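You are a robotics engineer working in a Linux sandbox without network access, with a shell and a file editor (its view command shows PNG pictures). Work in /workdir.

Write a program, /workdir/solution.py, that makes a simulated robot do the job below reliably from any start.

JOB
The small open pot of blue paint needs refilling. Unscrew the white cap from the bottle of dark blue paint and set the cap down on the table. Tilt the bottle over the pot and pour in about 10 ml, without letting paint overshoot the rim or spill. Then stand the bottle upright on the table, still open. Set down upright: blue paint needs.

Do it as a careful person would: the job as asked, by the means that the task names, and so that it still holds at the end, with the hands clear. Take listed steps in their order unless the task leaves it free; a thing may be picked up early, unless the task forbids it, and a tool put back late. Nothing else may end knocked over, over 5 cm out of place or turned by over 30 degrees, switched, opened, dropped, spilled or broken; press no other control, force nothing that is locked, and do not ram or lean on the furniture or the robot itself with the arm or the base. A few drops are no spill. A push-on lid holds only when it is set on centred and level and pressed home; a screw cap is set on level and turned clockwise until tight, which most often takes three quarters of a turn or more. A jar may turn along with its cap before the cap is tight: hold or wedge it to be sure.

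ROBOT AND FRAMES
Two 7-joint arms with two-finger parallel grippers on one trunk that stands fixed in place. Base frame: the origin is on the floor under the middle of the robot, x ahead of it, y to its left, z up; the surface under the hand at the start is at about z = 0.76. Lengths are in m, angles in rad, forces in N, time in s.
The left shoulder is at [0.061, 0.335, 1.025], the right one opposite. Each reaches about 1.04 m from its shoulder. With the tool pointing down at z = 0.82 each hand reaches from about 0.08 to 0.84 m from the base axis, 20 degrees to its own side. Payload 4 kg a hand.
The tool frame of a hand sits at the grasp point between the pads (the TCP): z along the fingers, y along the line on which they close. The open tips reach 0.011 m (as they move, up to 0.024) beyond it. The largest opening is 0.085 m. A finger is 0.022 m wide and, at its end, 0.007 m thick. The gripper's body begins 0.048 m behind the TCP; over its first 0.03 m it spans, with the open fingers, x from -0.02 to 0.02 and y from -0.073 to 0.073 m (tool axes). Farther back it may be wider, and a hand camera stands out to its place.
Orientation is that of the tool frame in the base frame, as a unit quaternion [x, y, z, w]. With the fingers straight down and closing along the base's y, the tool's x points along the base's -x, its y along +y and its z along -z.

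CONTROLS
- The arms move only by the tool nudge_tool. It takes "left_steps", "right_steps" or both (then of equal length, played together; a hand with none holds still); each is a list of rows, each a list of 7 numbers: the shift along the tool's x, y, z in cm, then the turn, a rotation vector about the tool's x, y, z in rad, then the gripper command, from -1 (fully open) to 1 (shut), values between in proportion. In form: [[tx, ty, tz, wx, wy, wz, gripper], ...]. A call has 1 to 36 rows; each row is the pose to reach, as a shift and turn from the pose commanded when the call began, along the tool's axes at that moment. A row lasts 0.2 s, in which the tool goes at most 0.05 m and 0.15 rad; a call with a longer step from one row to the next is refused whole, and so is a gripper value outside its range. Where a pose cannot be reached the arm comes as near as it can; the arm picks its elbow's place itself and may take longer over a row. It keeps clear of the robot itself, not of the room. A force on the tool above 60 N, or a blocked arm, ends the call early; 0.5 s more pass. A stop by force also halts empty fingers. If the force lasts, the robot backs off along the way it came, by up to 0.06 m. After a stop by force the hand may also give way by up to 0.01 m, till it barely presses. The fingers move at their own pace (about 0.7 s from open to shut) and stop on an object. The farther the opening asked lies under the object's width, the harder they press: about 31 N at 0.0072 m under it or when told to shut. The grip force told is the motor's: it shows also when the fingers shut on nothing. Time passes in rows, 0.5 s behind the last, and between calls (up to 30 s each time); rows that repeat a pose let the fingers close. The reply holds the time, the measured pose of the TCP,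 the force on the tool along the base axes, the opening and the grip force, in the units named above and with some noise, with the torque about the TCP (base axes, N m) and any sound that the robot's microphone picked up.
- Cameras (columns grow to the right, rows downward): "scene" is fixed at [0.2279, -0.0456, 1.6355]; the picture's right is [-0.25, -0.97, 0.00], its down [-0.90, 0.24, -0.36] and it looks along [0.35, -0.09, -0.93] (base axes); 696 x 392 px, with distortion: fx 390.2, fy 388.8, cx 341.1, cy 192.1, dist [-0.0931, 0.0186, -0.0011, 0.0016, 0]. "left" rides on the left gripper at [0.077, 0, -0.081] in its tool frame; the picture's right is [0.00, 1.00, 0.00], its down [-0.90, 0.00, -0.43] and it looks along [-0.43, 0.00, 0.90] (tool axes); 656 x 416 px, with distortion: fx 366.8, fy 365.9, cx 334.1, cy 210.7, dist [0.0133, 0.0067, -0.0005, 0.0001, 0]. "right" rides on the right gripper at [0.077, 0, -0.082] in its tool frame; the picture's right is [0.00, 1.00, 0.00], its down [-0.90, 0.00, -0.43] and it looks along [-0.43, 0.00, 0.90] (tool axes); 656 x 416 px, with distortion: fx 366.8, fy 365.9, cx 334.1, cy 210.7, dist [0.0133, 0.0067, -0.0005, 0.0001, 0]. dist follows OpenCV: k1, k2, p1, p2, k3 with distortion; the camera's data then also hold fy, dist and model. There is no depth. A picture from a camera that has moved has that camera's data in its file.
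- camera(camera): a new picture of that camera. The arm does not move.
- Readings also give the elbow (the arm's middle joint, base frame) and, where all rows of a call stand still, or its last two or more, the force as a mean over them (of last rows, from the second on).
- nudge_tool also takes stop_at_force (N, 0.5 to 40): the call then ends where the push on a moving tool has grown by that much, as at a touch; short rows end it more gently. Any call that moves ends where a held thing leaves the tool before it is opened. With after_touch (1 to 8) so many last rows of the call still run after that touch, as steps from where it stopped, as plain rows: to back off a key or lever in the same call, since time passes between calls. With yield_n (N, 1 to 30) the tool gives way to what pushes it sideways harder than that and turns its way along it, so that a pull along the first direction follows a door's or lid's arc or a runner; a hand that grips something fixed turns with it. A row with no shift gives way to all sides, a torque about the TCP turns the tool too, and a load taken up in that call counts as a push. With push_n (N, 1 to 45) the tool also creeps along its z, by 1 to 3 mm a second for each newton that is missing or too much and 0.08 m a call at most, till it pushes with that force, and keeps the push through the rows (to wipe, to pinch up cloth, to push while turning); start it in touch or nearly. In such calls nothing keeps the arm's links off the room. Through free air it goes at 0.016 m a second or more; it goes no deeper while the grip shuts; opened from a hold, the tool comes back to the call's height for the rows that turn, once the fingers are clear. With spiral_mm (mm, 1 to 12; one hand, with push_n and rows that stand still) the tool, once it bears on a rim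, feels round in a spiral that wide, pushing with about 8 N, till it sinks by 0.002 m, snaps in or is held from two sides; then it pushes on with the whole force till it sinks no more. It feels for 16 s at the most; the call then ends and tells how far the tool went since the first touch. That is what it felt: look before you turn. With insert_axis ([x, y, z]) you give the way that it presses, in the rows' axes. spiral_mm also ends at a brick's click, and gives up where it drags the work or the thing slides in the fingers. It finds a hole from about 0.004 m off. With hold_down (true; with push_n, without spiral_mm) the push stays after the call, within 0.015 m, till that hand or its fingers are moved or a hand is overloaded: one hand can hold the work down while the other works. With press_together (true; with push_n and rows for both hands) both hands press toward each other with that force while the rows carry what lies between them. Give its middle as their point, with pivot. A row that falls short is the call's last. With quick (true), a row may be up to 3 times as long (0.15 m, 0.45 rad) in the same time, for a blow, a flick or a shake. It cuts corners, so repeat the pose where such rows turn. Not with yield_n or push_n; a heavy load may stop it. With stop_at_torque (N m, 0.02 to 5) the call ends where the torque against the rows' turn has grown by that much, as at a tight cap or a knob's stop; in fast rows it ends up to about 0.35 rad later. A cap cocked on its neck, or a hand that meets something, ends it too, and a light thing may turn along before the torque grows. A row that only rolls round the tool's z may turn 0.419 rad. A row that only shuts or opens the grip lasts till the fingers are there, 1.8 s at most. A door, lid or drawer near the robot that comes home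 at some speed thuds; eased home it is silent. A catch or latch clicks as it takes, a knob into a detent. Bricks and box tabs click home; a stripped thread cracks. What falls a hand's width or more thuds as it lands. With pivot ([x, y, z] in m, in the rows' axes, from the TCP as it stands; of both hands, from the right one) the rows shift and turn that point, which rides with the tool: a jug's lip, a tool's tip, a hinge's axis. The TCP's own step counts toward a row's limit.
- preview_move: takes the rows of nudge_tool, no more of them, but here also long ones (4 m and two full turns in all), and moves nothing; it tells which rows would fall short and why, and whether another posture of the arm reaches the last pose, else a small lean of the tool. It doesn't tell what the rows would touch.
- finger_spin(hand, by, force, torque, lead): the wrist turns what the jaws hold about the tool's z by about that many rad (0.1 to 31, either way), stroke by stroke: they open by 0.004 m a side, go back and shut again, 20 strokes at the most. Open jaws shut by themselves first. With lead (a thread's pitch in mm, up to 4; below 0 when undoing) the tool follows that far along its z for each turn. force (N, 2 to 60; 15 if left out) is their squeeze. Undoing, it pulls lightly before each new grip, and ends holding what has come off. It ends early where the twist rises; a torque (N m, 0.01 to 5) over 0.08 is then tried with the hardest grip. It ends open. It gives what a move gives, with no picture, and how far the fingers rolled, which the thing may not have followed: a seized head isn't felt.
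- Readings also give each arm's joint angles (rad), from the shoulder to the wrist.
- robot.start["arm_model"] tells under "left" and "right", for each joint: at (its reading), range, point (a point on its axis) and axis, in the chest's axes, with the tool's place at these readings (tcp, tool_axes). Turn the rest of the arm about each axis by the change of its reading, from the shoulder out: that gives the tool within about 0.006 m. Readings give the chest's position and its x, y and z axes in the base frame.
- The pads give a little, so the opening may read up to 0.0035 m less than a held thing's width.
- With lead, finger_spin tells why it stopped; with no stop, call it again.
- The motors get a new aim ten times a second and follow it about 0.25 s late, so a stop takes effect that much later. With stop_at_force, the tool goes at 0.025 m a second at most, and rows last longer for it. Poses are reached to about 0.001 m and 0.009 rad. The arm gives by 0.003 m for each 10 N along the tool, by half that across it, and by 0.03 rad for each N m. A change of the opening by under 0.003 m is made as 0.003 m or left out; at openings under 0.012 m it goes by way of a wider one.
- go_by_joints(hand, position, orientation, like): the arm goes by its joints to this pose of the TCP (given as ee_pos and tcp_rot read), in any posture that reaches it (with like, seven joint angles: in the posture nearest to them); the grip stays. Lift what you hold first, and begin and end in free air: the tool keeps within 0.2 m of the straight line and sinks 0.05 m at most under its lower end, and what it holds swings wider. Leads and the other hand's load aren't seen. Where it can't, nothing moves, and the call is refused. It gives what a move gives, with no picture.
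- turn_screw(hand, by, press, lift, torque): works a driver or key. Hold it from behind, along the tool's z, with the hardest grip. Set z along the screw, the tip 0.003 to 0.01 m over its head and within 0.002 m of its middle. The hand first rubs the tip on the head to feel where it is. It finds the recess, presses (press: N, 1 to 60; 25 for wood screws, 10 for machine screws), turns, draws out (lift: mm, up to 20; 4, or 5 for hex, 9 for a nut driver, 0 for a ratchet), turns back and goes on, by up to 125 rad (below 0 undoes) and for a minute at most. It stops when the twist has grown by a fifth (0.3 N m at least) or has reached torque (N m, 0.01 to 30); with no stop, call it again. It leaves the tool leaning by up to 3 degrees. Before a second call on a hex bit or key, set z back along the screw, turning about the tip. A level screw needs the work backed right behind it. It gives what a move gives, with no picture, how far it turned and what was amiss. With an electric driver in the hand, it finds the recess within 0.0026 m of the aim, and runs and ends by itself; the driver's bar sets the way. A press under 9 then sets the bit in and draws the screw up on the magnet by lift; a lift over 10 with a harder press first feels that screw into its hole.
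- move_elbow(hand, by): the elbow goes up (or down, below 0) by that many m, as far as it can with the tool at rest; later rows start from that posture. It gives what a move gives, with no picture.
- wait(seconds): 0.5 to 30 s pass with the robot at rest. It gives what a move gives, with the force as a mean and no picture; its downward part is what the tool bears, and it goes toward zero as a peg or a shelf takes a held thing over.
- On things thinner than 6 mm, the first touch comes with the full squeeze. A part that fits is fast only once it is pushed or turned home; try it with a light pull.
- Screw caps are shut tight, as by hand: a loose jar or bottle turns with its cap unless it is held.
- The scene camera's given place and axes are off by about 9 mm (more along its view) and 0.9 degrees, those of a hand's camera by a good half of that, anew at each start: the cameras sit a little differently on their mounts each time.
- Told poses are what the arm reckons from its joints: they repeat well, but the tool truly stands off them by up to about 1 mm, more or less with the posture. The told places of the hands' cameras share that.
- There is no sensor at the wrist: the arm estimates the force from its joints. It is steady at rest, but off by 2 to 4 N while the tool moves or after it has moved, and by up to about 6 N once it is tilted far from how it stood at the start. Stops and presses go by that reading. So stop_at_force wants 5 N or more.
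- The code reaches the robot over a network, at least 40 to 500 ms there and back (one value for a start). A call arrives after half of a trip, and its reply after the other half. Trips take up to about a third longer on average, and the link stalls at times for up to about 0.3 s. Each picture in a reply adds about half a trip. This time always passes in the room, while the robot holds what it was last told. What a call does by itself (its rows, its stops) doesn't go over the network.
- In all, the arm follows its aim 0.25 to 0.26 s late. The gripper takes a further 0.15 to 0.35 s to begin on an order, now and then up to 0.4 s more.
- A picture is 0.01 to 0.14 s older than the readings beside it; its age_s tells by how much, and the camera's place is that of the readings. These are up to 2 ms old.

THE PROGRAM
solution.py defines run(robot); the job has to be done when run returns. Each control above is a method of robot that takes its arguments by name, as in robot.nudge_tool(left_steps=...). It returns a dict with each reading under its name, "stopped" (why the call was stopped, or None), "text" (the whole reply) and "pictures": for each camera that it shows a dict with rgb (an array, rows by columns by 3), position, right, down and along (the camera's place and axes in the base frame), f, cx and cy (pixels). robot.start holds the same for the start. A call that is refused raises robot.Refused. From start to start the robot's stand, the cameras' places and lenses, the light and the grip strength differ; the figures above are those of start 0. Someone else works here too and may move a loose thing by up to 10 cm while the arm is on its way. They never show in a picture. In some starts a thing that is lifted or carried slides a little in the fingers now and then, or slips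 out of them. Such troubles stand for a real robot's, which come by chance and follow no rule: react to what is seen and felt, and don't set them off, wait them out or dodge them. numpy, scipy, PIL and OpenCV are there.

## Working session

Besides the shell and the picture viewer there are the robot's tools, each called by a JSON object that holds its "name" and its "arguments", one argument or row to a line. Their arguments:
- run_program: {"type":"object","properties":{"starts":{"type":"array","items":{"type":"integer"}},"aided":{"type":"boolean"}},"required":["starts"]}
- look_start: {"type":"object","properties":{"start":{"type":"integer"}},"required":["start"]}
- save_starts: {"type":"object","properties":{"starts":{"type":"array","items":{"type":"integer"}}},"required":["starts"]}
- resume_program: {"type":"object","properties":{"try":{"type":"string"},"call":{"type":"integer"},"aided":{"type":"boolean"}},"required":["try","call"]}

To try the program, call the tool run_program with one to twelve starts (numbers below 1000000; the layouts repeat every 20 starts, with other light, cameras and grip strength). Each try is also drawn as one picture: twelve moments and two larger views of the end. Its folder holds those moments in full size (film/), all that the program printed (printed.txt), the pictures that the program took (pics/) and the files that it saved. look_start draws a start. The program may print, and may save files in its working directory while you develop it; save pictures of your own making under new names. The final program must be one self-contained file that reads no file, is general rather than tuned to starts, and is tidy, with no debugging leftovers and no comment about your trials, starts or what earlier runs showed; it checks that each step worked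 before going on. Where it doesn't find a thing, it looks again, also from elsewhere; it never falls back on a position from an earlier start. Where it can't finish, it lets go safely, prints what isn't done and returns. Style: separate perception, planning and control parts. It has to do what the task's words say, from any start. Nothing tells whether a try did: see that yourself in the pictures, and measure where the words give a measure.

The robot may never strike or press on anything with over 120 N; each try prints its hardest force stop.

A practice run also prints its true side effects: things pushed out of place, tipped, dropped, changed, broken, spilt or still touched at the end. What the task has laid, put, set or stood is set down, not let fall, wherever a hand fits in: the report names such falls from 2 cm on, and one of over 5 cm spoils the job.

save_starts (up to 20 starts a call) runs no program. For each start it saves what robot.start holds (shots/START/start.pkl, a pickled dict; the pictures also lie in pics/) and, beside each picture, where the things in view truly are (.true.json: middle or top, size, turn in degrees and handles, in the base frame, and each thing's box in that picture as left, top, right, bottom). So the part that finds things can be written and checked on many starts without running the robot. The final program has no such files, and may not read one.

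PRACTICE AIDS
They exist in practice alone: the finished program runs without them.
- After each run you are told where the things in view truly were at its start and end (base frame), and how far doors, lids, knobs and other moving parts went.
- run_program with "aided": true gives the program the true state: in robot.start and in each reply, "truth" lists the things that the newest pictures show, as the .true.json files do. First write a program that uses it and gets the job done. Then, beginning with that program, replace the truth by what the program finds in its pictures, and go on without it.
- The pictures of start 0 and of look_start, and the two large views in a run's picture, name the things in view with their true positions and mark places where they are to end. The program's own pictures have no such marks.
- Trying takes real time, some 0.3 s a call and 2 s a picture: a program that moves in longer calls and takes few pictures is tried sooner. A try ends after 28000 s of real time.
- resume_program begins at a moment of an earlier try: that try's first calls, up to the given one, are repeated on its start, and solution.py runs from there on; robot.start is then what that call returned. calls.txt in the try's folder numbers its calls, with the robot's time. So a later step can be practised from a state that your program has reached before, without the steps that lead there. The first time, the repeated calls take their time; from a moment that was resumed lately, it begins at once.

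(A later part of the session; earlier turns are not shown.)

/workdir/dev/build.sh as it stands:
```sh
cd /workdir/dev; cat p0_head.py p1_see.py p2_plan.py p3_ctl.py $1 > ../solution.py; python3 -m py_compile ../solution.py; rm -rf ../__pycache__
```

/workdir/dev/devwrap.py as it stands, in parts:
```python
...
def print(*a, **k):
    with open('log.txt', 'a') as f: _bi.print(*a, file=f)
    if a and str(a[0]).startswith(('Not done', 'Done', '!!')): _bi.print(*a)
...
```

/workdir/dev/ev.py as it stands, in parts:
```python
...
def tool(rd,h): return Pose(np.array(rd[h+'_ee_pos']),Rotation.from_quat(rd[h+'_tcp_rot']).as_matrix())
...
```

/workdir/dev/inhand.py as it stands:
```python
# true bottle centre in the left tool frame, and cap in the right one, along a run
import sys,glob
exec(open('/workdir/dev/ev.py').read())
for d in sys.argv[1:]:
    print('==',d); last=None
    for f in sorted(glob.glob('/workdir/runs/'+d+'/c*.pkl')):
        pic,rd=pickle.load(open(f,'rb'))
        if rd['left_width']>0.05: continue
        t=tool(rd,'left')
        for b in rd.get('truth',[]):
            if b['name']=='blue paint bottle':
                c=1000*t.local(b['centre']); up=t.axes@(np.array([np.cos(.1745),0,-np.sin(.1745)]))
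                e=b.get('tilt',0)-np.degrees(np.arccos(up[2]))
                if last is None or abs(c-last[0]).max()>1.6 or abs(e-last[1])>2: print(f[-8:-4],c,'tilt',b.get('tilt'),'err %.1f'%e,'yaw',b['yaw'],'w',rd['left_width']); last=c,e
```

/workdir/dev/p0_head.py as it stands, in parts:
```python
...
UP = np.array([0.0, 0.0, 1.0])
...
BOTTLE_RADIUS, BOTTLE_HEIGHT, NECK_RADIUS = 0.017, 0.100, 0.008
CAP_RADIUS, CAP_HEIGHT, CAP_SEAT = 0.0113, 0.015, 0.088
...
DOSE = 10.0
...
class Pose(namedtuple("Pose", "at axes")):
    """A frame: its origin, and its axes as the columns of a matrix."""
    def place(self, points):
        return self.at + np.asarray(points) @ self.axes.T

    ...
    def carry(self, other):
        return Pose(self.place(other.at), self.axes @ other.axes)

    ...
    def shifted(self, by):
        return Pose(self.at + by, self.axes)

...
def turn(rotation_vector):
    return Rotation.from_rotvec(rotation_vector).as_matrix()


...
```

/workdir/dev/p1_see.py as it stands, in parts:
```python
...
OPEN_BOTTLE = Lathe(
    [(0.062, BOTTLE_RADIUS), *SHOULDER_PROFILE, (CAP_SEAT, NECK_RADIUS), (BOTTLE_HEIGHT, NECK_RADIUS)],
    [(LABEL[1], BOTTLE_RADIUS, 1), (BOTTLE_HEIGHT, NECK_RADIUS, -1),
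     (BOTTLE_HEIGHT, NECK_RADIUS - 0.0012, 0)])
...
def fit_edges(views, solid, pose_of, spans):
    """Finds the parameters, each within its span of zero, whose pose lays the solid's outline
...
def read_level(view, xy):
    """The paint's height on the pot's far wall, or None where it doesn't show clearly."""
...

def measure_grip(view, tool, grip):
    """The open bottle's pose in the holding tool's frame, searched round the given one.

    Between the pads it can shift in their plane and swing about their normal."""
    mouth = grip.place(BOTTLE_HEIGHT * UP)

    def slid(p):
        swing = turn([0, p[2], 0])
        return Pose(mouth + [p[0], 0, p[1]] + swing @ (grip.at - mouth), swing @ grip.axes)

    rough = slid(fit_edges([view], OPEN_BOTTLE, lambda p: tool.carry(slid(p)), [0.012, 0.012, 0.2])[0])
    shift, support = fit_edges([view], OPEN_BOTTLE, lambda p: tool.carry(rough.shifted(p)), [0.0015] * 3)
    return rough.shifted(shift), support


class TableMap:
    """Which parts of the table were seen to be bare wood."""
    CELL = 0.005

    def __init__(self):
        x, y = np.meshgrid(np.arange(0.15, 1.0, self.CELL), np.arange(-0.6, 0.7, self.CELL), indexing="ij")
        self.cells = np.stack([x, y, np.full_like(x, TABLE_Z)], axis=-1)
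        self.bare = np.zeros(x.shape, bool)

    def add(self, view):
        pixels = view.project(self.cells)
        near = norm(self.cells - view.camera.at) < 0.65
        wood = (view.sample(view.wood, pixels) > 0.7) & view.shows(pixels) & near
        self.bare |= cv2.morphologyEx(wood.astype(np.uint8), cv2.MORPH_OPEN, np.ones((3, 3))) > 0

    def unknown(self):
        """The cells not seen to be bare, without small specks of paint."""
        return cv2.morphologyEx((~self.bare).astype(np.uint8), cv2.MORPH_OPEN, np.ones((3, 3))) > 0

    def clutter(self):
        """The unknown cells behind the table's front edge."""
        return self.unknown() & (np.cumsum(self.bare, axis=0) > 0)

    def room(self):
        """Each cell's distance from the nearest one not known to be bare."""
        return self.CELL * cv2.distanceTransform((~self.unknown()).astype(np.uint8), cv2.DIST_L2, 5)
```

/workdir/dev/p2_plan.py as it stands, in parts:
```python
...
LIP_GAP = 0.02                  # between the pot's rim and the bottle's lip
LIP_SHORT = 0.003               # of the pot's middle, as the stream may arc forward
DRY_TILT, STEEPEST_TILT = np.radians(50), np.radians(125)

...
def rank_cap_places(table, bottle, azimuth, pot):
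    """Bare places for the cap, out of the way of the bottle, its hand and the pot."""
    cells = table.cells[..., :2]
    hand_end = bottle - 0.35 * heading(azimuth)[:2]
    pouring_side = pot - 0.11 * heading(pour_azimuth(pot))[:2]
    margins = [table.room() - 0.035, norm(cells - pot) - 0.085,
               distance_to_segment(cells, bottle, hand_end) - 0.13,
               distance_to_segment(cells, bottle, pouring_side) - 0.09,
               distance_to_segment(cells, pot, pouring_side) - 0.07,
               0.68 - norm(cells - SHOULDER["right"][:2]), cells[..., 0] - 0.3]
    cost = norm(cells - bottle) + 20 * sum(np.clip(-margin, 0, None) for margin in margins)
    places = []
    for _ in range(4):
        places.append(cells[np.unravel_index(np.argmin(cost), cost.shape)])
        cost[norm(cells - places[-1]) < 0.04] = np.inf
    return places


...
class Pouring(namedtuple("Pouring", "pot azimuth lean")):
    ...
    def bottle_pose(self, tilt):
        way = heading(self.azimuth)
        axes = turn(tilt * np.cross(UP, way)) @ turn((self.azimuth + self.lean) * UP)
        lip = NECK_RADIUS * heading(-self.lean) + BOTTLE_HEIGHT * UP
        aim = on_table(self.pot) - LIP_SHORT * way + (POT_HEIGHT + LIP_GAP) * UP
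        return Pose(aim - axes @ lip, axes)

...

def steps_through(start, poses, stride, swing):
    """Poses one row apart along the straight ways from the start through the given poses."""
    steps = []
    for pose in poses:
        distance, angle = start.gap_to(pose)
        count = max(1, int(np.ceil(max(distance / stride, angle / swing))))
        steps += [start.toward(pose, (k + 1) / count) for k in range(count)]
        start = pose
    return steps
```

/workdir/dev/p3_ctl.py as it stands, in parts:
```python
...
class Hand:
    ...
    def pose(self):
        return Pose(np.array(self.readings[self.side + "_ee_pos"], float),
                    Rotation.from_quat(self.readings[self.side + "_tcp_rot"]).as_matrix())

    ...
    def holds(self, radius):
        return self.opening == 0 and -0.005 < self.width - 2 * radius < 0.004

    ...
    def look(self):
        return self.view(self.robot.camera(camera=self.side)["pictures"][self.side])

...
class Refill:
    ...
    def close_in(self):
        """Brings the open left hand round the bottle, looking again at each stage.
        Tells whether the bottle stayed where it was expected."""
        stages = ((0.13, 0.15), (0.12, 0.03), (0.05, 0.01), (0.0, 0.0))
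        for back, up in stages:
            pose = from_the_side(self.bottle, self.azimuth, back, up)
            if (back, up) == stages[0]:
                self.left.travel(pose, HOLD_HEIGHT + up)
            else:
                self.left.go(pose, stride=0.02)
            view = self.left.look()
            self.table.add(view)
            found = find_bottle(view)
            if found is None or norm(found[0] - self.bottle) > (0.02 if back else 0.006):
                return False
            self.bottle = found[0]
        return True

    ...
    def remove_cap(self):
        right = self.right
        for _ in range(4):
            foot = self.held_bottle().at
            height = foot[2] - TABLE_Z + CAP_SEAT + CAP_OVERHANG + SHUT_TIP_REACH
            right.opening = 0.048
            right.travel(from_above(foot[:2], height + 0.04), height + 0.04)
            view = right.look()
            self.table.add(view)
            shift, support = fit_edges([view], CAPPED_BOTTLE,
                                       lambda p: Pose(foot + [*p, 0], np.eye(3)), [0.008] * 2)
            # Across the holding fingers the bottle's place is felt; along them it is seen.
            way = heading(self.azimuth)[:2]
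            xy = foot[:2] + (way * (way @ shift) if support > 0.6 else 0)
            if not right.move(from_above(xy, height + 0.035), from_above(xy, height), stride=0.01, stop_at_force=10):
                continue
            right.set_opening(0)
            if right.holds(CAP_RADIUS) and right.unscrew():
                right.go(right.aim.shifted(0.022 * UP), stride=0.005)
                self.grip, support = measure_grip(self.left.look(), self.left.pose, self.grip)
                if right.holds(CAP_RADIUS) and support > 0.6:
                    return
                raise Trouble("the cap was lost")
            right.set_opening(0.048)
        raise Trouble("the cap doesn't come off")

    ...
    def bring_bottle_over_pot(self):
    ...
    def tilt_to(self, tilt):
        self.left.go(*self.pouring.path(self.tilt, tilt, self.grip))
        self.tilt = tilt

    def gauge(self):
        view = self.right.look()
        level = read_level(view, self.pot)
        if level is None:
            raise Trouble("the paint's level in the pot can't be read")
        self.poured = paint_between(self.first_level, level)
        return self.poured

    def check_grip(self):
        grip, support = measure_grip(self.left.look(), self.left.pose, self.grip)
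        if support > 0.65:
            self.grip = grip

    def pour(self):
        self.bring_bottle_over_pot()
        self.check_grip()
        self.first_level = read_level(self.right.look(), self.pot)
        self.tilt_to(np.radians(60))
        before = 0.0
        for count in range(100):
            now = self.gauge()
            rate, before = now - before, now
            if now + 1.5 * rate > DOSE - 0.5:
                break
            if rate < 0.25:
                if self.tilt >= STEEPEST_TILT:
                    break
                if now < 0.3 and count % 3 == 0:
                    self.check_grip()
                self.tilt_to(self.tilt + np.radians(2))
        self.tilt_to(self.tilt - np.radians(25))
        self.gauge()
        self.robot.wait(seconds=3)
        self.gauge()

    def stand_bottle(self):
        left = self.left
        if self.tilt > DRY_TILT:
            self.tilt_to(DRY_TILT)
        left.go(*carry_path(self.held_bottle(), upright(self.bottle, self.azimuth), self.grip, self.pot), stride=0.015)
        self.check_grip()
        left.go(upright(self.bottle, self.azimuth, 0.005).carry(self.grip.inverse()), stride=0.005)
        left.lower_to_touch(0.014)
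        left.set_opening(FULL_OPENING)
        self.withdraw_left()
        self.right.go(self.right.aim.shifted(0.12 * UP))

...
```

```bash
cd /workdir/dev; python3 - <<'E'
s=open('p1_see.py').read()
a=s.index('def measure_grip'); b=s.index('class TableMap')
s=s[:a]+'''def measure_grip(view, tool, grip):
    """The open bottle's pose in the holding tool's frame, or None if it isn't seen there.

    Between the pads it can shift in their plane and swing about their normal. The given pose
    stands as long as it fits about as well as any."""
    def nudged(pose, span):
        shift, support = fit_edges([view], OPEN_BOTTLE, lambda p: tool.carry(pose.shifted(p)), [span] * 3)
        return pose.shifted(shift), support

    def slid(p):
        swing = turn([0, p[2], 0])
        mouth = grip.place(BOTTLE_HEIGHT * UP)
        return Pose(mouth + [p[0], 0, p[1]] + swing @ (grip.at - mouth), swing @ grip.axes)

    fits = [nudged(slid(fit_edges([view], OPEN_BOTTLE, lambda p: tool.carry(slid(p)), spans)[0]), 0.001)
            for spans in ([0.005, 0.003, 0.05], [0.015, 0.015, 0.3])]
    best = (grip, nudged(grip, 0.0007)[1])
    for fit in fits:
        if fit[1] > best[1] + 0.07:
            best = fit
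    return best[0] if best[1] > 0.7 else None


'''+s[b:]
s=s.replace('''    def room(self):''','''    def depth(self):
        """How far behind the table's front edge each cell lies."""
        return self.CELL * np.cumsum(np.cumsum(self.bare, axis=0) > 0, axis=0)

    def room(self):''').replace("return self.unknown() & (np.cumsum(self.bare, axis=0) > 0)","return self.unknown() & (self.depth() > 0)")
open('p1_see.py','w').write(s)

s=open('p2_plan.py').read()
s=s.replace("LIP_SHORT = 0.003               # of the pot's middle, as the stream may arc forward\n","")
s=s.replace(" - LIP_SHORT * way + (POT"," + (POT")
s=s.replace("margins = [table.room() - 0.035, norm","margins = [table.room() - 0.035, table.depth() - 0.075, norm")
s=s.replace('''def steps_through(''','''class FlowMeter:
    """Follows the poured amount over time."""
    STIRRED_LOW = 0.9       # by which the level reads low while paint falls in
    AFTERFLOW = 0.55        # that still drips while the bottle is righted

    def __init__(self):
        self.times, self.amounts = [], []

    def add(self, time, amount):
        self.times.append(time)
        self.amounts.append(amount)

    def flow(self):
        """The rise in ml/s over the last second or so."""
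        count = max(2, np.sum(np.array(self.times) > self.times[-1] - 1.5))
        if len(self.times) < count:
            return 0.0
        return max(0.0, np.polyfit(self.times[-count:], self.amounts[-count:], 1)[0])

    def ending(self, delay):
        """Where the amount will settle if the flow is cut after that delay."""
        return self.amounts[-1] + self.STIRRED_LOW + self.AFTERFLOW + self.flow() * delay


def steps_through(''')
open('p2_plan.py','w').write(s)

s=open('p3_ctl.py').read()
s=s.replace('''                self.grip, support = measure_grip(self.left.look(), self.left.pose, self.grip)
                if right.holds(CAP_RADIUS) and support > 0.6:
                    return''','''                view = self.left.look()
                shift, support = fit_edges([view], OPEN_BOTTLE, lambda p: self.left.pose.carry(self.grip.shifted(p)), [0.003] * 3)
                self.grip = self.grip.shifted(shift)
                print('CAL', shift * 1000, support)
                if right.holds(CAP_RADIUS) and support > 0.6:
                    return''')
a=s.index('    def check_grip'); b=s.index('    def stand_bottle')
s=s[:a]+'''    def check_grip(self):
        self.grip = measure_grip(self.left.look(), self.left.pose, self.grip) or self.grip

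    def wait(self, seconds):
        self.readings.update(self.robot.wait(seconds=seconds))
        return self.readings["clock"]

    def pour(self):
        self.bring_bottle_over_pot()
        self.check_grip()
        self.tilt_to(np.radians(60))
        first, second = self.wait(0.5), self.wait(0.5)
        self.first_level = np.mean([read_level(self.right.look(), self.pot) for _ in range(4)])
        period = (self.wait(0.5) - 2 * second + first) / 4 + 0.02
        print('PERIOD', period)
        meter, looks, wet = FlowMeter(), 0, False
        for count in range(300):
            amount = self.gauge()
            looks += 1
            meter.add(self.readings["clock"] + looks * period, amount)
            wet = wet or abs(amount) > 0.55
            flow = meter.flow()
            print('FLOW %.2f end %.2f' % (flow, meter.ending(0.3 + period)))
            if meter.ending(0.3 + 1.5 * period) > DOSE - (0.4 if flow < 0.45 else 0):
                break
            if flow < 0.45 and (not wet or looks * period > 1.5):
                if self.tilt >= STEEPEST_TILT:
                    break
                if not wet and count % 3 == 0:
                    self.check_grip()
                self.tilt_to(self.tilt + np.radians(1.5 if wet else 2))
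                looks = 0
        self.tilt_to(self.tilt - np.radians(25))
        self.wait(4)
        self.gauge()

'''+s[b:]
open('p3_ctl.py','w').write(s)
E
sh build.sh devwrap.py
```

```text
(no output)
```

{"name": "run_program", "arguments": {
  "starts": [8,9,10,11,12,13,14,15,16,17,18,19],
  "aided": true
}}

```text
start 8: the program ran to its end; ended at 162 s after 120 calls; force stops 0; side effects: none; picture: runs/009_start8/film.png
truly, at the start (base frame, m): blue paint bottle middle [0.54, 0.05, 0.81], turned -90.0 degrees; blue paint pot middle [0.54, -0.1, 0.774], turned -90.0 degrees; craft table top [0.77, -0.1, 0.76], turned -90.0 degrees; paint bottle cap middle [0.54, 0.05, 0.856], turned -90.0 degrees; small mixing cup middle [0.695, 0.245, 0.78], turned -90.0 degrees; bare oval cement stone middle [0.7, 0.36, 0.769], turned -102.0 degrees; pink pot lid middle [0.8, 0.235, 0.784], turned -90.0 degrees; wooden stirring stick middle [0.753, 0.32, 0.761], turned -94.0 degrees; pink paint pot middle [0.8, 0.235, 0.773], turned -90.0 degrees; paint bottle cap middle [0.865, 0.125, 0.856], turned -78.0 degrees; teal pot lid middle [0.815, 0.31, 0.784], turned -90.0 degrees; teal paint pot middle [0.815, 0.31, 0.773], turned -90.0 degrees; rough round cement cast middle [0.705, 0.46, 0.77], turned -60.0 degrees; white paint bottle middle [0.865, 0.125, 0.81], turned -78.0 degrees; yellow pot lid middle [0.825, 0.385, 0.784], turned -90.0 degrees; yellow paint pot middle [0.825, 0.385, 0.773], turned -90.0 degrees
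truly, at the end (base frame, m): blue paint bottle middle [0.54, 0.05, 0.81], turned -90.0 degrees; blue paint pot middle [0.54, -0.1, 0.774], turned -90.0 degrees; craft table top [0.77, -0.1, 0.76], turned -90.0 degrees; paint bottle cap middle [0.445, -0.039, 0.767], turned -90.0 degrees; small mixing cup middle [0.695, 0.245, 0.78], turned -90.0 degrees; slate blue oval stone middle [0.778, -0.12, 0.77], turned -87.0 degrees; turntable plate middle [0.73, -0.37, 0.788], turned to -0.0 degrees (shut 0.0, open 360.0); painting turntable middle [0.73, -0.37, 0.77], turned -90.0 degrees; cotton swab middle [0.791, -0.285, 0.762], turned -100.0 degrees; paper towel middle [0.788, -0.088, 0.76], its own corners [[0.657, 0.06, 0.76], [0.639, -0.219, 0.76], [0.919, -0.237, 0.76], [0.937, 0.043, 0.76]], 100% lying open; pink pot lid middle [0.8, 0.235, 0.784], turned -90.0 degrees; paint bottle cap middle [0.865, 0.125, 0.856], turned -78.0 degrees; cotton swab middle [0.813, -0.285, 0.762], turned -93.0 degrees; pink paint pot middle [0.8, 0.235, 0.773], turned -90.0 degrees; bare oval cement stone middle [0.7, 0.36, 0.769], turned -102.0 degrees; wooden stirring stick middle [0.753, 0.32, 0.761], turned -94.0 degrees
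truly, parts that move: turntable plate turns from 0 (shut) to 360 (open) degrees: -0 at the start, -0 to -0 on the way, -0 at the end

start 9: the program ran to its end; ended at 65 s after 55 calls; force stops 0; side effects: none; picture: runs/009_start9/film.png
truly, at the start (base frame, m): blue paint bottle middle [0.49, 0.0, 0.81], turned -90.0 degrees; blue paint pot middle [0.49, -0.15, 0.774], turned -90.0 degrees; craft table top [0.72, -0.15, 0.76], turned -90.0 degrees; paint bottle cap middle [0.49, 0.0, 0.856], turned -90.0 degrees; small mixing cup middle [0.645, 0.195, 0.78], turned -90.0 degrees; turntable plate middle [0.68, -0.42, 0.788], turned to -0.0 degrees (shut 0.0, open 360.0); slate blue oval stone middle [0.728, -0.17, 0.77], turned -87.0 degrees; cotton swab middle [0.741, -0.335, 0.762], turned -100.0 degrees; bare oval cement stone middle [0.65, 0.31, 0.769], turned -102.0 degrees; cotton swab middle [0.763, -0.335, 0.762], turned -93.0 degrees; paper towel middle [0.738, -0.138, 0.76], its own corners [[0.607, 0.01, 0.76], [0.589, -0.269, 0.76], [0.869, -0.287, 0.76], [0.887, -0.007, 0.76]], 100% lying open; pink pot lid middle [0.75, 0.185, 0.784], turned -90.0 degrees; wooden stirring stick middle [0.703, 0.27, 0.761], turned -94.0 degrees
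truly, at the end (base frame, m): blue paint bottle middle [0.49, 0.0, 0.81], turned -90.0 degrees; blue paint pot middle [0.49, -0.15, 0.774], turned -90.0 degrees; craft table top [0.72, -0.15, 0.76], turned -90.0 degrees; paint bottle cap middle [0.49, 0.0, 0.856], turned -90.0 degrees; pink pot lid middle [0.75, 0.185, 0.784], turned -90.0 degrees; pink paint pot middle [0.75, 0.185, 0.773], turned -90.0 degrees; white paint bottle middle [0.815, 0.075, 0.81], turned -78.0 degrees; paint palette middle [0.768, -0.078, 0.767], turned -96.0 degrees; paper towel middle [0.738, -0.138, 0.76], its own corners [[0.607, 0.01, 0.76], [0.589, -0.269, 0.76], [0.869, -0.287, 0.76], [0.887, -0.007, 0.76]], 100% lying open; slate blue oval stone middle [0.728, -0.17, 0.77], turned -87.0 degrees; turntable plate middle [0.68, -0.42, 0.788], turned to -0.0 degrees (shut 0.0, open 360.0); painting turntable middle [0.68, -0.42, 0.77], turned -90.0 degrees; cotton swab middle [0.741, -0.335, 0.762], turned -100.0 degrees; cotton swab middle [0.763, -0.335, 0.762], turned -93.0 degrees
truly, parts that move: turntable plate turns from 0 (shut) to 360 (open) degrees: -0 at the start, -0 to -0 on the way, -0 at the end
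Not done: the bottle couldn't be gripped

start 10: the program ran to its end; ended at 158 s after 105 calls; force stops 0; side effects: none; picture: runs/009_start10/film.png
truly, at the start (base frame, m): blue paint bottle middle [0.59, 0.05, 0.81], turned -90.0 degrees; blue paint pot middle [0.59, -0.1, 0.774], turned -90.0 degrees; craft table top [0.82, -0.1, 0.76], turned -90.0 degrees; paint bottle cap middle [0.59, 0.05, 0.856], turned -90.0 degrees
truly, at the end (base frame, m): blue paint bottle middle [0.591, 0.049, 0.81], turned -90.0 degrees; blue paint pot middle [0.59, -0.1, 0.774], turned -90.0 degrees; craft table top [0.82, -0.1, 0.76], turned -90.0 degrees; paint bottle cap middle [0.516, -0.055, 0.767], turned -89.0 degrees; small mixing cup middle [0.745, 0.245, 0.78], turned -90.0 degrees; slate blue oval stone middle [0.828, -0.12, 0.77], turned -87.0 degrees; turntable plate middle [0.78, -0.37, 0.788], turned to -0.0 degrees (shut 0.0, open 360.0); painting turntable middle [0.78, -0.37, 0.77], turned -90.0 degrees; cotton swab middle [0.841, -0.285, 0.762], turned -100.0 degrees; paper towel middle [0.838, -0.088, 0.76], its own corners [[0.707, 0.06, 0.76], [0.689, -0.219, 0.76], [0.969, -0.237, 0.76], [0.987, 0.043, 0.76]], 100% lying open; pink pot lid middle [0.85, 0.235, 0.784], turned -90.0 degrees; cotton swab middle [0.863, -0.285, 0.762], turned -93.0 degrees; paint bottle cap middle [0.915, 0.125, 0.856], turned -78.0 degrees; pink paint pot middle [0.85, 0.235, 0.773], turned -90.0 degrees; bare oval cement stone middle [0.75, 0.36, 0.769], turned -102.0 degrees; wooden stirring stick middle [0.803, 0.32, 0.761], turned -94.0 degrees
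truly, parts that move: left table drawer slides from 0 (shut) to 320 (open) mm: 0 at the start, 0 to 0 on the way, 0 at the end; turntable plate turns from 0 (shut) to 360 (open) degrees: -0 at the start, -0 to -0 on the way, -0 at the end

start 11: the program ran to its end; ended at 137 s after 126 calls; force stops 0; side effects: none; picture: runs/009_start11/film.png
truly, at the start (base frame, m): blue paint bottle middle [0.54, 0.05, 0.81], turned -90.0 degrees; blue paint pot middle [0.54, -0.1, 0.774], turned -90.0 degrees; craft table top [0.77, -0.1, 0.76], turned -90.0 degrees; paint bottle cap middle [0.54, 0.05, 0.856], turned -90.0 degrees; small mixing cup middle [0.695, 0.245, 0.78], turned -90.0 degrees; bare oval cement stone middle [0.7, 0.36, 0.769], turned -102.0 degrees; pink pot lid middle [0.8, 0.235, 0.784], turned -90.0 degrees; wooden stirring stick middle [0.753, 0.32, 0.761], turned -94.0 degrees; pink paint pot middle [0.8, 0.235, 0.773], turned -90.0 degrees; paint bottle cap middle [0.865, 0.125, 0.856], turned -78.0 degrees; teal pot lid middle [0.815, 0.31, 0.784], turned -90.0 degrees; teal paint pot middle [0.815, 0.31, 0.773], turned -90.0 degrees; white paint bottle middle [0.865, 0.125, 0.81], turned -78.0 degrees; rough round cement cast middle [0.705, 0.46, 0.77], turned -60.0 degrees; yellow pot lid middle [0.825, 0.385, 0.784], turned -90.0 degrees; paint palette middle [0.818, -0.028, 0.767], turned -96.0 degrees
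truly, at the end (base frame, m): blue paint bottle middle [0.541, 0.052, 0.81], turned -85.0 degrees; blue paint pot middle [0.54, -0.1, 0.774], turned -90.0 degrees; craft table top [0.77, -0.1, 0.76], turned -90.0 degrees; paint bottle cap middle [0.446, -0.04, 0.767], turned -100.0 degrees; small mixing cup middle [0.695, 0.245, 0.78], turned -90.0 degrees; slate blue oval stone middle [0.778, -0.12, 0.77], turned -87.0 degrees; turntable plate middle [0.73, -0.37, 0.788], turned to -0.0 degrees (shut 0.0, open 360.0); painting turntable middle [0.73, -0.37, 0.77], turned -90.0 degrees; cotton swab middle [0.791, -0.285, 0.762], turned -100.0 degrees; paper towel middle [0.788, -0.088, 0.76], its own corners [[0.657, 0.061, 0.76], [0.639, -0.219, 0.76], [0.919, -0.237, 0.76], [0.937, 0.043, 0.76]], 100% lying open; pink pot lid middle [0.8, 0.235, 0.784], turned -90.0 degrees; paint bottle cap middle [0.865, 0.125, 0.856], turned -78.0 degrees; cotton swab middle [0.813, -0.285, 0.762], turned -93.0 degrees; pink paint pot middle [0.8, 0.235, 0.773], turned -90.0 degrees; bare oval cement stone middle [0.7, 0.36, 0.769], turned -102.0 degrees; wooden stirring stick middle [0.753, 0.32, 0.761], turned -94.0 degrees
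truly, parts that move: turntable plate turns from 0 (shut) to 360 (open) degrees: -0 at the start, -0 to -0 on the way, -0 at the end

start 12: the program ran to its end; ended at 151 s after 119 calls; force stops 0; side effects: none; picture: runs/009_start12/film.png
truly, at the start (base frame, m): blue paint bottle middle [0.59, 0.05, 0.81], turned -90.0 degrees; blue paint pot middle [0.59, -0.1, 0.774], turned -90.0 degrees; craft table top [0.82, -0.1, 0.76], turned -90.0 degrees; paint bottle cap middle [0.59, 0.05, 0.856], turned -90.0 degrees
truly, at the end (base frame, m): blue paint bottle middle [0.59, 0.051, 0.81], turned -90.0 degrees; blue paint pot middle [0.59, -0.1, 0.774], turned -90.0 degrees; craft table top [0.82, -0.1, 0.76], turned -90.0 degrees; paint bottle cap middle [0.491, -0.03, 0.767], turned -90.0 degrees; small mixing cup middle [0.745, 0.245, 0.78], turned -90.0 degrees; slate blue oval stone middle [0.828, -0.12, 0.77], turned -87.0 degrees; turntable plate middle [0.78, -0.37, 0.788], turned to -0.0 degrees (shut 0.0, open 360.0); painting turntable middle [0.78, -0.37, 0.77], turned -90.0 degrees; cotton swab middle [0.841, -0.285, 0.762], turned -100.0 degrees; paper towel middle [0.838, -0.088, 0.76], its own corners [[0.707, 0.06, 0.76], [0.689, -0.219, 0.76], [0.969, -0.237, 0.76], [0.987, 0.043, 0.76]], 100% lying open; pink pot lid middle [0.85, 0.235, 0.784], turned -90.0 degrees; cotton swab middle [0.863, -0.285, 0.762], turned -93.0 degrees; pink paint pot middle [0.85, 0.235, 0.773], turned -90.0 degrees; wooden stirring stick middle [0.803, 0.32, 0.761], turned -94.0 degrees; cotton swab middle [0.885, -0.285, 0.762], turned -86.0 degrees; white paint bottle middle [0.915, 0.125, 0.81], turned -78.0 degrees
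truly, parts that move: left table drawer slides from 0 (shut) to 320 (open) mm: 0 at the start, 0 to 0 on the way, 0 at the end; turntable plate turns from 0 (shut) to 360 (open) degrees: -0 at the start, -0 to -0 on the way, -0 at the end

start 13: the program ran to its end; ended at 176 s after 106 calls; force stops 0; side effects: none; picture: runs/009_start13/film.png
truly, at the start (base frame, m): blue paint bottle middle [0.54, 0.05, 0.81], turned -90.0 degrees; blue paint pot middle [0.54, -0.1, 0.774], turned -90.0 degrees; craft table top [0.77, -0.1, 0.76], turned -90.0 degrees; paint bottle cap middle [0.54, 0.05, 0.856], turned -90.0 degrees; small mixing cup middle [0.695, 0.245, 0.78], turned -90.0 degrees
truly, at the end (base frame, m): blue paint bottle middle [0.54, 0.05, 0.81], turned -90.0 degrees; blue paint pot middle [0.54, -0.1, 0.774], turned -90.0 degrees; craft table top [0.77, -0.1, 0.76], turned -90.0 degrees; paint bottle cap middle [0.451, -0.041, 0.767], turned -90.0 degrees; small mixing cup middle [0.695, 0.245, 0.78], turned -90.0 degrees; turntable plate middle [0.73, -0.37, 0.788], turned to -0.0 degrees (shut 0.0, open 360.0); slate blue oval stone middle [0.778, -0.12, 0.77], turned -87.0 degrees; painting turntable middle [0.73, -0.37, 0.77], turned -90.0 degrees; cotton swab middle [0.791, -0.285, 0.762], turned -100.0 degrees; paper towel middle [0.788, -0.088, 0.76], its own corners [[0.657, 0.061, 0.76], [0.639, -0.219, 0.76], [0.919, -0.237, 0.76], [0.937, 0.043, 0.76]], 100% lying open; pink pot lid middle [0.8, 0.235, 0.784], turned -90.0 degrees; cotton swab middle [0.813, -0.285, 0.762], turned -93.0 degrees; paint bottle cap middle [0.865, 0.125, 0.856], turned -78.0 degrees; pink paint pot middle [0.8, 0.235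, 0.773], turned -90.0 degrees; bare oval cement stone middle [0.7, 0.36, 0.769], turned -102.0 degrees; cotton swab middle [0.835, -0.285, 0.762], turned -86.0 degrees
truly, parts that move: turntable plate turns from 0 (shut) to 360 (open) degrees: -0 at the start, -0 to -0 on the way, -0 at the end

start 14: the program ran to its end; ended at 131 s after 135 calls; force stops 0; side effects: none; picture: runs/009_start14/film.png
truly, at the start (base frame, m): blue paint bottle middle [0.54, 0.05, 0.81], turned -90.0 degrees; blue paint pot middle [0.54, -0.1, 0.774], turned -90.0 degrees; craft table top [0.77, -0.1, 0.76], turned -90.0 degrees; paint bottle cap middle [0.54, 0.05, 0.856], turned -90.0 degrees; small mixing cup middle [0.695, 0.245, 0.78], turned -90.0 degrees; bare oval cement stone middle [0.7, 0.36, 0.769], turned -102.0 degrees; wooden stirring stick middle [0.753, 0.32, 0.761], turned -94.0 degrees; rough round cement cast middle [0.705, 0.46, 0.77], turned -60.0 degrees; pink pot lid middle [0.8, 0.235, 0.784], turned -90.0 degrees; teal pot lid middle [0.815, 0.31, 0.784], turned -90.0 degrees; pink paint pot middle [0.8, 0.235, 0.773], turned -90.0 degrees; teal paint pot middle [0.815, 0.31, 0.773], turned -90.0 degrees; yellow pot lid middle [0.825, 0.385, 0.784], turned -90.0 degrees; turntable plate middle [0.73, -0.37, 0.788], turned to -0.0 degrees (shut 0.0, open 360.0); slate blue oval stone middle [0.778, -0.12, 0.77], turned -87.0 degrees; yellow paint pot middle [0.825, 0.385, 0.773], turned -90.0 degrees
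truly, at the end (base frame, m): blue paint bottle middle [0.539, 0.052, 0.81], turned -84.0 degrees; blue paint pot middle [0.54, -0.1, 0.774], turned -90.0 degrees; craft table top [0.77, -0.1, 0.76], turned -90.0 degrees; paint bottle cap middle [0.466, -0.055, 0.767], turned -108.0 degrees; small mixing cup middle [0.695, 0.245, 0.78], turned -90.0 degrees; turntable plate middle [0.73, -0.37, 0.788], turned to -0.0 degrees (shut 0.0, open 360.0); slate blue oval stone middle [0.778, -0.12, 0.77], turned -87.0 degrees; painting turntable middle [0.73, -0.37, 0.77], turned -90.0 degrees; cotton swab middle [0.791, -0.285, 0.762], turned -100.0 degrees; paper towel middle [0.788, -0.088, 0.76], its own corners [[0.657, 0.06, 0.76], [0.639, -0.219, 0.76], [0.919, -0.237, 0.76], [0.937, 0.043, 0.76]], 100% lying open; pink pot lid middle [0.8, 0.235, 0.784], turned -90.0 degrees; cotton swab middle [0.813, -0.285, 0.762], turned -93.0 degrees; paint bottle cap middle [0.865, 0.125, 0.856], turned -78.0 degrees; pink paint pot middle [0.8, 0.235, 0.773], turned -90.0 degrees; bare oval cement stone middle [0.7, 0.36, 0.769], turned -102.0 degrees; cotton swab middle [0.835, -0.285, 0.762], turned -86.0 degrees
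truly, parts that move: turntable plate turns from 0 (shut) to 360 (open) degrees: -0 at the start, -0 to -0 on the way, -0 at the end

start 15: the program ran to its end; ended at 171 s after 109 calls; force stops 0; side effects: none; picture: runs/009_start15/film.png
truly, at the start (base frame, m): blue paint bottle middle [0.54, 0.05, 0.81], turned -90.0 degrees; blue paint pot middle [0.54, -0.1, 0.774], turned -90.0 degrees; craft table top [0.77, -0.1, 0.76], turned -90.0 degrees; paint bottle cap middle [0.54, 0.05, 0.856], turned -90.0 degrees; small mixing cup middle [0.695, 0.245, 0.78], turned -90.0 degrees
truly, at the end (base frame, m): blue paint bottle middle [0.539, 0.047, 0.81], turned -90.0 degrees; blue paint pot middle [0.54, -0.1, 0.774], turned -90.0 degrees; craft table top [0.77, -0.1, 0.76], turned -90.0 degrees; paint bottle cap middle [0.46, -0.055, 0.767], turned -91.0 degrees; small mixing cup middle [0.695, 0.245, 0.78], turned -90.0 degrees; turntable plate middle [0.73, -0.37, 0.788], turned to -0.0 degrees (shut 0.0, open 360.0); slate blue oval stone middle [0.778, -0.12, 0.77], turned -87.0 degrees; painting turntable middle [0.73, -0.37, 0.77], turned -90.0 degrees; cotton swab middle [0.791, -0.285, 0.762], turned -100.0 degrees; paper towel middle [0.788, -0.088, 0.76], its own corners [[0.657, 0.06, 0.76], [0.639, -0.219, 0.76], [0.919, -0.237, 0.76], [0.937, 0.043, 0.76]], 100% lying open; pink pot lid middle [0.8, 0.235, 0.784], turned -90.0 degrees; cotton swab middle [0.813, -0.285, 0.762], turned -93.0 degrees; paint bottle cap middle [0.865, 0.125, 0.856], turned -78.0 degrees; pink paint pot middle [0.8, 0.235, 0.773], turned -90.0 degrees; bare oval cement stone middle [0.7, 0.36, 0.769], turned -102.0 degrees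; cotton swab middle [0.835, -0.285, 0.762], turned -86.0 degrees
truly, parts that move: left table drawer slides from 0 (shut) to 320 (open) mm: 0 at the start, 0 to 0 on the way, 0 at the end; turntable plate turns from 0 (shut) to 360 (open) degrees: -0 at the start, -0 to -0 on the way, -0 at the end

start 16: the program ran to its end; ended at 135 s after 187 calls; force stops 0; side effects: none; picture: runs/009_start16/film.png
truly, at the start (base frame, m): blue paint bottle middle [0.54, 0.05, 0.81], turned -90.0 degrees; blue paint pot middle [0.54, -0.1, 0.774], turned -90.0 degrees; craft table top [0.77, -0.1, 0.76], turned -90.0 degrees; paint bottle cap middle [0.54, 0.05, 0.856], turned -90.0 degrees; slate blue oval stone middle [0.778, -0.12, 0.77], turned -87.0 degrees; turntable plate middle [0.73, -0.37, 0.788], turned to -0.0 degrees (shut 0.0, open 360.0); painting turntable middle [0.73, -0.37, 0.77], turned -90.0 degrees; paper towel middle [0.788, -0.088, 0.76], its own corners [[0.657, 0.06, 0.76], [0.639, -0.219, 0.76], [0.919, -0.237, 0.76], [0.937, 0.043, 0.76]], 100% lying open; cotton swab middle [0.791, -0.285, 0.762], turned -100.0 degrees; cotton swab middle [0.813, -0.285, 0.762], turned -93.0 degrees; paint palette middle [0.818, -0.028, 0.767], turned -96.0 degrees; pink and white dotting tool middle [0.853, -0.156, 0.766], turned 4.0 degrees; cotton swab middle [0.835, -0.285, 0.762], turned -86.0 degrees; small mixing cup middle [0.695, 0.245, 0.78], turned -90.0 degrees
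truly, at the end (base frame, m): blue paint bottle middle [0.541, 0.05, 0.81], turned -89.0 degrees; blue paint pot middle [0.54, -0.1, 0.774], turned -90.0 degrees; craft table top [0.77, -0.1, 0.76], turned -90.0 degrees; paint bottle cap middle [0.465, -0.055, 0.767], turned -89.0 degrees; small mixing cup middle [0.695, 0.245, 0.78], turned -90.0 degrees; turntable plate middle [0.73, -0.37, 0.788], turned to -0.0 degrees (shut 0.0, open 360.0); slate blue oval stone middle [0.778, -0.12, 0.77], turned -87.0 degrees; painting turntable middle [0.73, -0.37, 0.77], turned -90.0 degrees; cotton swab middle [0.791, -0.285, 0.762], turned -100.0 degrees; paper towel middle [0.788, -0.088, 0.76], its own corners [[0.657, 0.06, 0.76], [0.639, -0.219, 0.76], [0.919, -0.237, 0.76], [0.937, 0.043, 0.76]], 100% lying open; pink pot lid middle [0.8, 0.235, 0.784], turned -90.0 degrees; cotton swab middle [0.813, -0.285, 0.762], turned -93.0 degrees; pink paint pot middle [0.8, 0.235, 0.773], turned -90.0 degrees; wooden stirring stick middle [0.753, 0.32, 0.761], turned -94.0 degrees; cotton swab middle [0.835, -0.285, 0.762], turned -86.0 degrees; white paint bottle middle [0.865, 0.125, 0.81], turned -78.0 degrees
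truly, parts that move: turntable plate turns from 0 (shut) to 360 (open) degrees: -0 at the start, -0 to -0 on the way, -0 at the end

start 17: the program ran to its end; ended at 179 s after 112 calls; force stops 0; side effects: none; picture: runs/009_start17/film.png
truly, at the start (base frame, m): blue paint bottle middle [0.54, 0.05, 0.81], turned -90.0 degrees; blue paint pot middle [0.54, -0.1, 0.774], turned -90.0 degrees; craft table top [0.77, -0.1, 0.76], turned -90.0 degrees; paint bottle cap middle [0.54, 0.05, 0.856], turned -90.0 degrees; turntable plate middle [0.73, -0.37, 0.788], turned to -0.0 degrees (shut 0.0, open 360.0); painting turntable middle [0.73, -0.37, 0.77], turned -90.0 degrees; cotton swab middle [0.791, -0.285, 0.762], turned -100.0 degrees; slate blue oval stone middle [0.778, -0.12, 0.77], turned -87.0 degrees; cotton swab middle [0.813, -0.285, 0.762], turned -93.0 degrees; small mixing cup middle [0.695, 0.245, 0.78], turned -90.0 degrees; black round stone middle [0.7, -0.53, 0.77], turned -82.0 degrees; paper towel middle [0.788, -0.088, 0.76], its own corners [[0.657, 0.06, 0.76], [0.639, -0.219, 0.76], [0.919, -0.237, 0.76], [0.937, 0.043, 0.76]], 100% lying open
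truly, at the end (base frame, m): blue paint bottle middle [0.542, 0.048, 0.81], turned -90.0 degrees; blue paint pot middle [0.54, -0.1, 0.774], turned -90.0 degrees; craft table top [0.77, -0.1, 0.76], turned -90.0 degrees; paint bottle cap middle [0.446, -0.04, 0.767], turned -74.0 degrees; small mixing cup middle [0.695, 0.245, 0.78], turned -90.0 degrees; slate blue oval stone middle [0.778, -0.12, 0.77], turned -87.0 degrees; turntable plate middle [0.73, -0.37, 0.788], turned to -0.0 degrees (shut 0.0, open 360.0); painting turntable middle [0.73, -0.37, 0.77], turned -90.0 degrees; cotton swab middle [0.791, -0.285, 0.762], turned -100.0 degrees; paper towel middle [0.788, -0.088, 0.76], its own corners [[0.657, 0.06, 0.76], [0.639, -0.219, 0.76], [0.919, -0.237, 0.76], [0.937, 0.043, 0.76]], 100% lying open; pink pot lid middle [0.8, 0.235, 0.784], turned -90.0 degrees; paint bottle cap middle [0.865, 0.125, 0.856], turned -78.0 degrees; cotton swab middle [0.813, -0.285, 0.762], turned -93.0 degrees; pink paint pot middle [0.8, 0.235, 0.773], turned -90.0 degrees; bare oval cement stone middle [0.7, 0.36, 0.769], turned -102.0 degrees; wooden stirring stick middle [0.753, 0.32, 0.761], turned -94.0 degrees
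truly, parts that move: turntable plate turns from 0 (shut) to 360 (open) degrees: -0 at the start, -0 to -0 on the way, -0 at the end

start 18: the program ran to its end; ended at 53 s after 55 calls; force stops 0; side effects: none; picture: runs/009_start18/film.png
truly, at the start (base frame, m): blue paint bottle middle [0.54, 0.05, 0.81], turned -90.0 degrees; blue paint pot middle [0.54, -0.1, 0.774], turned -90.0 degrees; craft table top [0.77, -0.1, 0.76], turned -90.0 degrees; paint bottle cap middle [0.54, 0.05, 0.856], turned -90.0 degrees; turntable plate middle [0.73, -0.37, 0.788], turned to -0.0 degrees (shut 0.0, open 360.0); painting turntable middle [0.73, -0.37, 0.77], turned -90.0 degrees; cotton swab middle [0.791, -0.285, 0.762], turned -100.0 degrees; small mixing cup middle [0.695, 0.245, 0.78], turned -90.0 degrees
truly, at the end (base frame, m): blue paint bottle middle [0.54, 0.05, 0.81], turned -90.0 degrees; blue paint pot middle [0.54, -0.1, 0.774], turned -90.0 degrees; craft table top [0.77, -0.1, 0.76], turned -90.0 degrees; paint bottle cap middle [0.54, 0.05, 0.856], turned -90.0 degrees; small mixing cup middle [0.695, 0.245, 0.78], turned -90.0 degrees; pink pot lid middle [0.8, 0.235, 0.784], turned -90.0 degrees; paint bottle cap middle [0.865, 0.125, 0.856], turned -78.0 degrees; pink paint pot middle [0.8, 0.235, 0.773], turned -90.0 degrees; bare oval cement stone middle [0.7, 0.36, 0.769], turned -102.0 degrees; wooden stirring stick middle [0.753, 0.32, 0.761], turned -94.0 degrees; white paint bottle middle [0.865, 0.125, 0.81], turned -78.0 degrees; paint palette middle [0.818, -0.028, 0.767], turned -96.0 degrees; paper towel middle [0.788, -0.088, 0.76], its own corners [[0.657, 0.06, 0.76], [0.639, -0.219, 0.76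], [0.919, -0.237, 0.76], [0.937, 0.043, 0.76]], 100% lying open; teal pot lid middle [0.815, 0.31, 0.784], turned -90.0 degrees; slate blue oval stone middle [0.778, -0.12, 0.77], turned -87.0 degrees; teal paint pot middle [0.815, 0.31, 0.773], turned -90.0 degrees
truly, parts that move: turntable plate turns from 0 (shut) to 360 (open) degrees: -0 at the start, -0 to -0 on the way, -0 at the end
Not done: the bottle couldn't be gripped

start 19: the program ran to its end; ended at 134 s after 209 calls; force stops 0; side effects: none; picture: runs/009_start19/film.png
truly, at the start (base frame, m): blue paint bottle middle [0.54, 0.05, 0.81], turned -90.0 degrees; blue paint pot middle [0.54, -0.1, 0.774], turned -90.0 degrees; craft table top [0.77, -0.1, 0.76], turned -90.0 degrees; paint bottle cap middle [0.54, 0.05, 0.856], turned -90.0 degrees; small mixing cup middle [0.695, 0.245, 0.78], turned -90.0 degrees
truly, at the end (base frame, m): blue paint bottle middle [0.54, 0.049, 0.81], turned -91.0 degrees; blue paint pot middle [0.54, -0.1, 0.774], turned -90.0 degrees; craft table top [0.77, -0.1, 0.76], turned -90.0 degrees; paint bottle cap middle [0.445, -0.04, 0.767], turned -91.0 degrees; small mixing cup middle [0.695, 0.245, 0.78], turned -90.0 degrees; slate blue oval stone middle [0.778, -0.12, 0.77], turned -87.0 degrees; turntable plate middle [0.73, -0.37, 0.788], turned to -0.0 degrees (shut 0.0, open 360.0); painting turntable middle [0.73, -0.37, 0.77], turned -90.0 degrees; cotton swab middle [0.791, -0.285, 0.762], turned -100.0 degrees; paper towel middle [0.788, -0.088, 0.76], its own corners [[0.657, 0.061, 0.76], [0.639, -0.219, 0.76], [0.919, -0.237, 0.76], [0.937, 0.043, 0.76]], 100% lying open; pink pot lid middle [0.8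, 0.235, 0.784], turned -90.0 degrees; cotton swab middle [0.813, -0.285, 0.762], turned -93.0 degrees; paint bottle cap middle [0.865, 0.125, 0.856], turned -78.0 degrees; pink paint pot middle [0.8, 0.235, 0.773], turned -90.0 degrees; bare oval cement stone middle [0.7, 0.36, 0.769], turned -102.0 degrees; wooden stirring stick middle [0.753, 0.32, 0.761], turned -94.0 degrees
truly, parts that move: turntable plate turns from 0 (shut) to 360 (open) degrees: -0 at the start, -0 to -0 on the way, -0 at the end
```

```bash
cd /workdir/runs; for s in 9 18; do grep "find_bottle\|cam" 009_start$s/log.txt | head -16 | paste -s | cut -c1-700; done; echo; for d in 009_start*; do echo -n "$d: "; grep "PERIOD\|CAL" $d/log.txt | cut -c1-40| tr '\n' ' '; awk '/GAUGE/{if(!on && ($5>0.55||$5<-0.55)) on=$3; pt=t; pa=a; t=$3; a=$5} /FLOW/{f=$2;e=$4} END{print "onset",on,"cut",pt,pa,"flow",f,"pred",e,"final",a}' $d/log.txt; done; python3 ../dev/inhand.py 009_start*
```

```text
    find_bottle ([486.8  -2.1], 0.8183)	    find_bottle ([492.5   0. ], 0.7898)	#3 cam left	    find_bottle ([491.5   2.8], 0.7670)	#5 cam left	    find_bottle ([491.3   6.6], 0.6533)	#7 cam left	    find_bottle ([490.5   5.8], 0.5473)	#9 cam left	    find_bottle None	#11 cam left	    find_bottle ([490.5   1.9], 0.6340)	#14 cam left	    find_bottle ([491.7   2.4], 0.7833)	#16 cam left	    find_bottle ([491.3   6.3], 0.6670)
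    find_bottle ([540.2  48.2], 0.7981)	    find_bottle None	#3 cam left	    find_bottle ([538.9  52.6], 0.7974)	#5 cam left	    find_bottle ([538.2  51. ], 0.5162)	#7 cam left	    find_bottle ([538.7  49.9], 0.5136)	#9 cam left	    find_bottle None	#11 cam left	    find_bottle ([538.4  51. ], 0.5130)	#14 cam left	    find_bottle ([538.9  52.4], 0.8104)	#16 cam left	    find_bottle ([538.4  50.5], 0.5062)

009_start10: CAL [ 0.9 -0.2 -0.5] 0.984 PERIOD 0.5700000000000007 onset 92.0 cut 95.0 8.44 flow 0.88 pred 10.66 final 10.47
009_start11: CAL [-0.3  0.5  0.2] 0.984 PERIOD 0.27000000000000357 onset 90.0 cut 93.0 8.07 flow 0.82 pred 9.98 final 9.88
009_start12: CAL [-0.4 -1.   1.1] 0.984 PERIOD 0.36999999999999433 onset 94.0 cut 95.5 7.92 flow 0.40 pred 9.64 final 9.51
009_start13: CAL [ 0.1 -1.3 -0.2] 0.968 PERIOD 0.7449999999999979 onset 96.0 cut 97.5 8.03 flow 0.46 pred 9.96 final 9.87
009_start14: CAL [-0.2 -0.7  0.8] 0.976 PERIOD 0.11999999999999787 onset 98.0 cut 98.0 8.10 flow 1.14 pred 10.03 final 8.95
009_start15: CAL [ 0.4  1.8 -2. ] 0.96 PERIOD 0.7199999999999993 onset 96.0 cut 97.5 8.11 flow 0.38 pred 9.95 final 10.01
009_start16: CAL [ 0.4 -0.3 -0.7] 0.968 PERIOD 0.12000000000000142 onset 90.0 cut 97.5 7.46 flow 2.65 pred 10.03 final 9.89
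009_start17: CAL [ 0.2  0.4 -0.8] 0.968 PERIOD 0.6699999999999986 onset 96.0 cut 99.0 8.03 flow 0.55 pred 10.01 final 9.75
009_start18: onset  cut   flow  pred  final 
009_start19: CAL [ 0.2  0.7 -0. ] 0.968 PERIOD 0.12000000000000142 onset 92.0 cut 98.0 8.43 flow 0.67 pred 10.16 final 10.15
009_start8: CAL [0.  0.  0.3] 0.96 PERIOD 0.49500000000000144 onset 92.0 cut 96.5 8.30 flow 0.59 pred 10.22 final 9.95
009_start9: onset  cut   flow  pred  final 
== 009_start10
c012 [ 9.4 -0.1 -0.6] tilt 0 err -0.0 yaw -90.0 w 0.034
== 009_start11
c012 [10.6 -0.2  0.9] tilt 0 err -0.1 yaw -90.0 w 0.0341
c079 [11.9 -0.   0.8] tilt 94 err 2.5 yaw -33.0 w 0.0341
== 009_start12
c012 [10.1  0.1  0.9] tilt 0 err -0.1 yaw -90.0 w 0.034
== 009_start13
c012 [10.8 -0.1  2.4] tilt 0 err -0.1 yaw -90.0 w 0.034
c068 [12.4  0.1  2.6] tilt 86 err -0.2 yaw -53.0 w 0.034
c101 [10.4  0.3  2.4] tilt 0 err -0.3 yaw -90.0 w 0.034
== 009_start14
c012 [9.7 0.1 0.4] tilt 0 err -0.2 yaw -90.0 w 0.034
c083 [11.5 -0.4  0.3] tilt 98 err -0.2 yaw -19.0 w 0.034
c130 [ 9.  -0.5 -0.5] tilt 0 err -0.3 yaw -84.0 w 0.0336
== 009_start15
c012 [ 9.9  0.5 -0.3] tilt 0 err -0.1 yaw -90.0 w 0.034
c063 [11.7  1.1  1. ] tilt 82 err 0.0 yaw -66.0 w 0.034
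c104 [ 9.9 -0.1  0.3] tilt 2 err 0.2 yaw -90.0 w 0.034
== 009_start16
c012 [ 9.6  0.3 -1.4] tilt 0 err -0.2 yaw -90.0 w 0.034
== 009_start17
c012 [10.3  0.5  0.5] tilt 0 err -0.2 yaw -90.0 w 0.034
c056 [11.2 -1.3 -0.2] tilt 76 err -0.3 yaw -79.0 w 0.034
c059 [11.5  1.1  0.1] tilt 78 err -0.4 yaw -75.0 w 0.034
c068 [11.  -1.4  0. ] tilt 85 err -0.8 yaw -56.0 w 0.034
== 009_start18
== 009_start19
c012 [10.5  0.2  1.2] tilt 0 err -0.2 yaw -90.0 w 0.0338
== 009_start8
c012 [10.6  0.1  1.5] tilt 0 err -0.0 yaw -90.0 w 0.0339
== 009_start9
```

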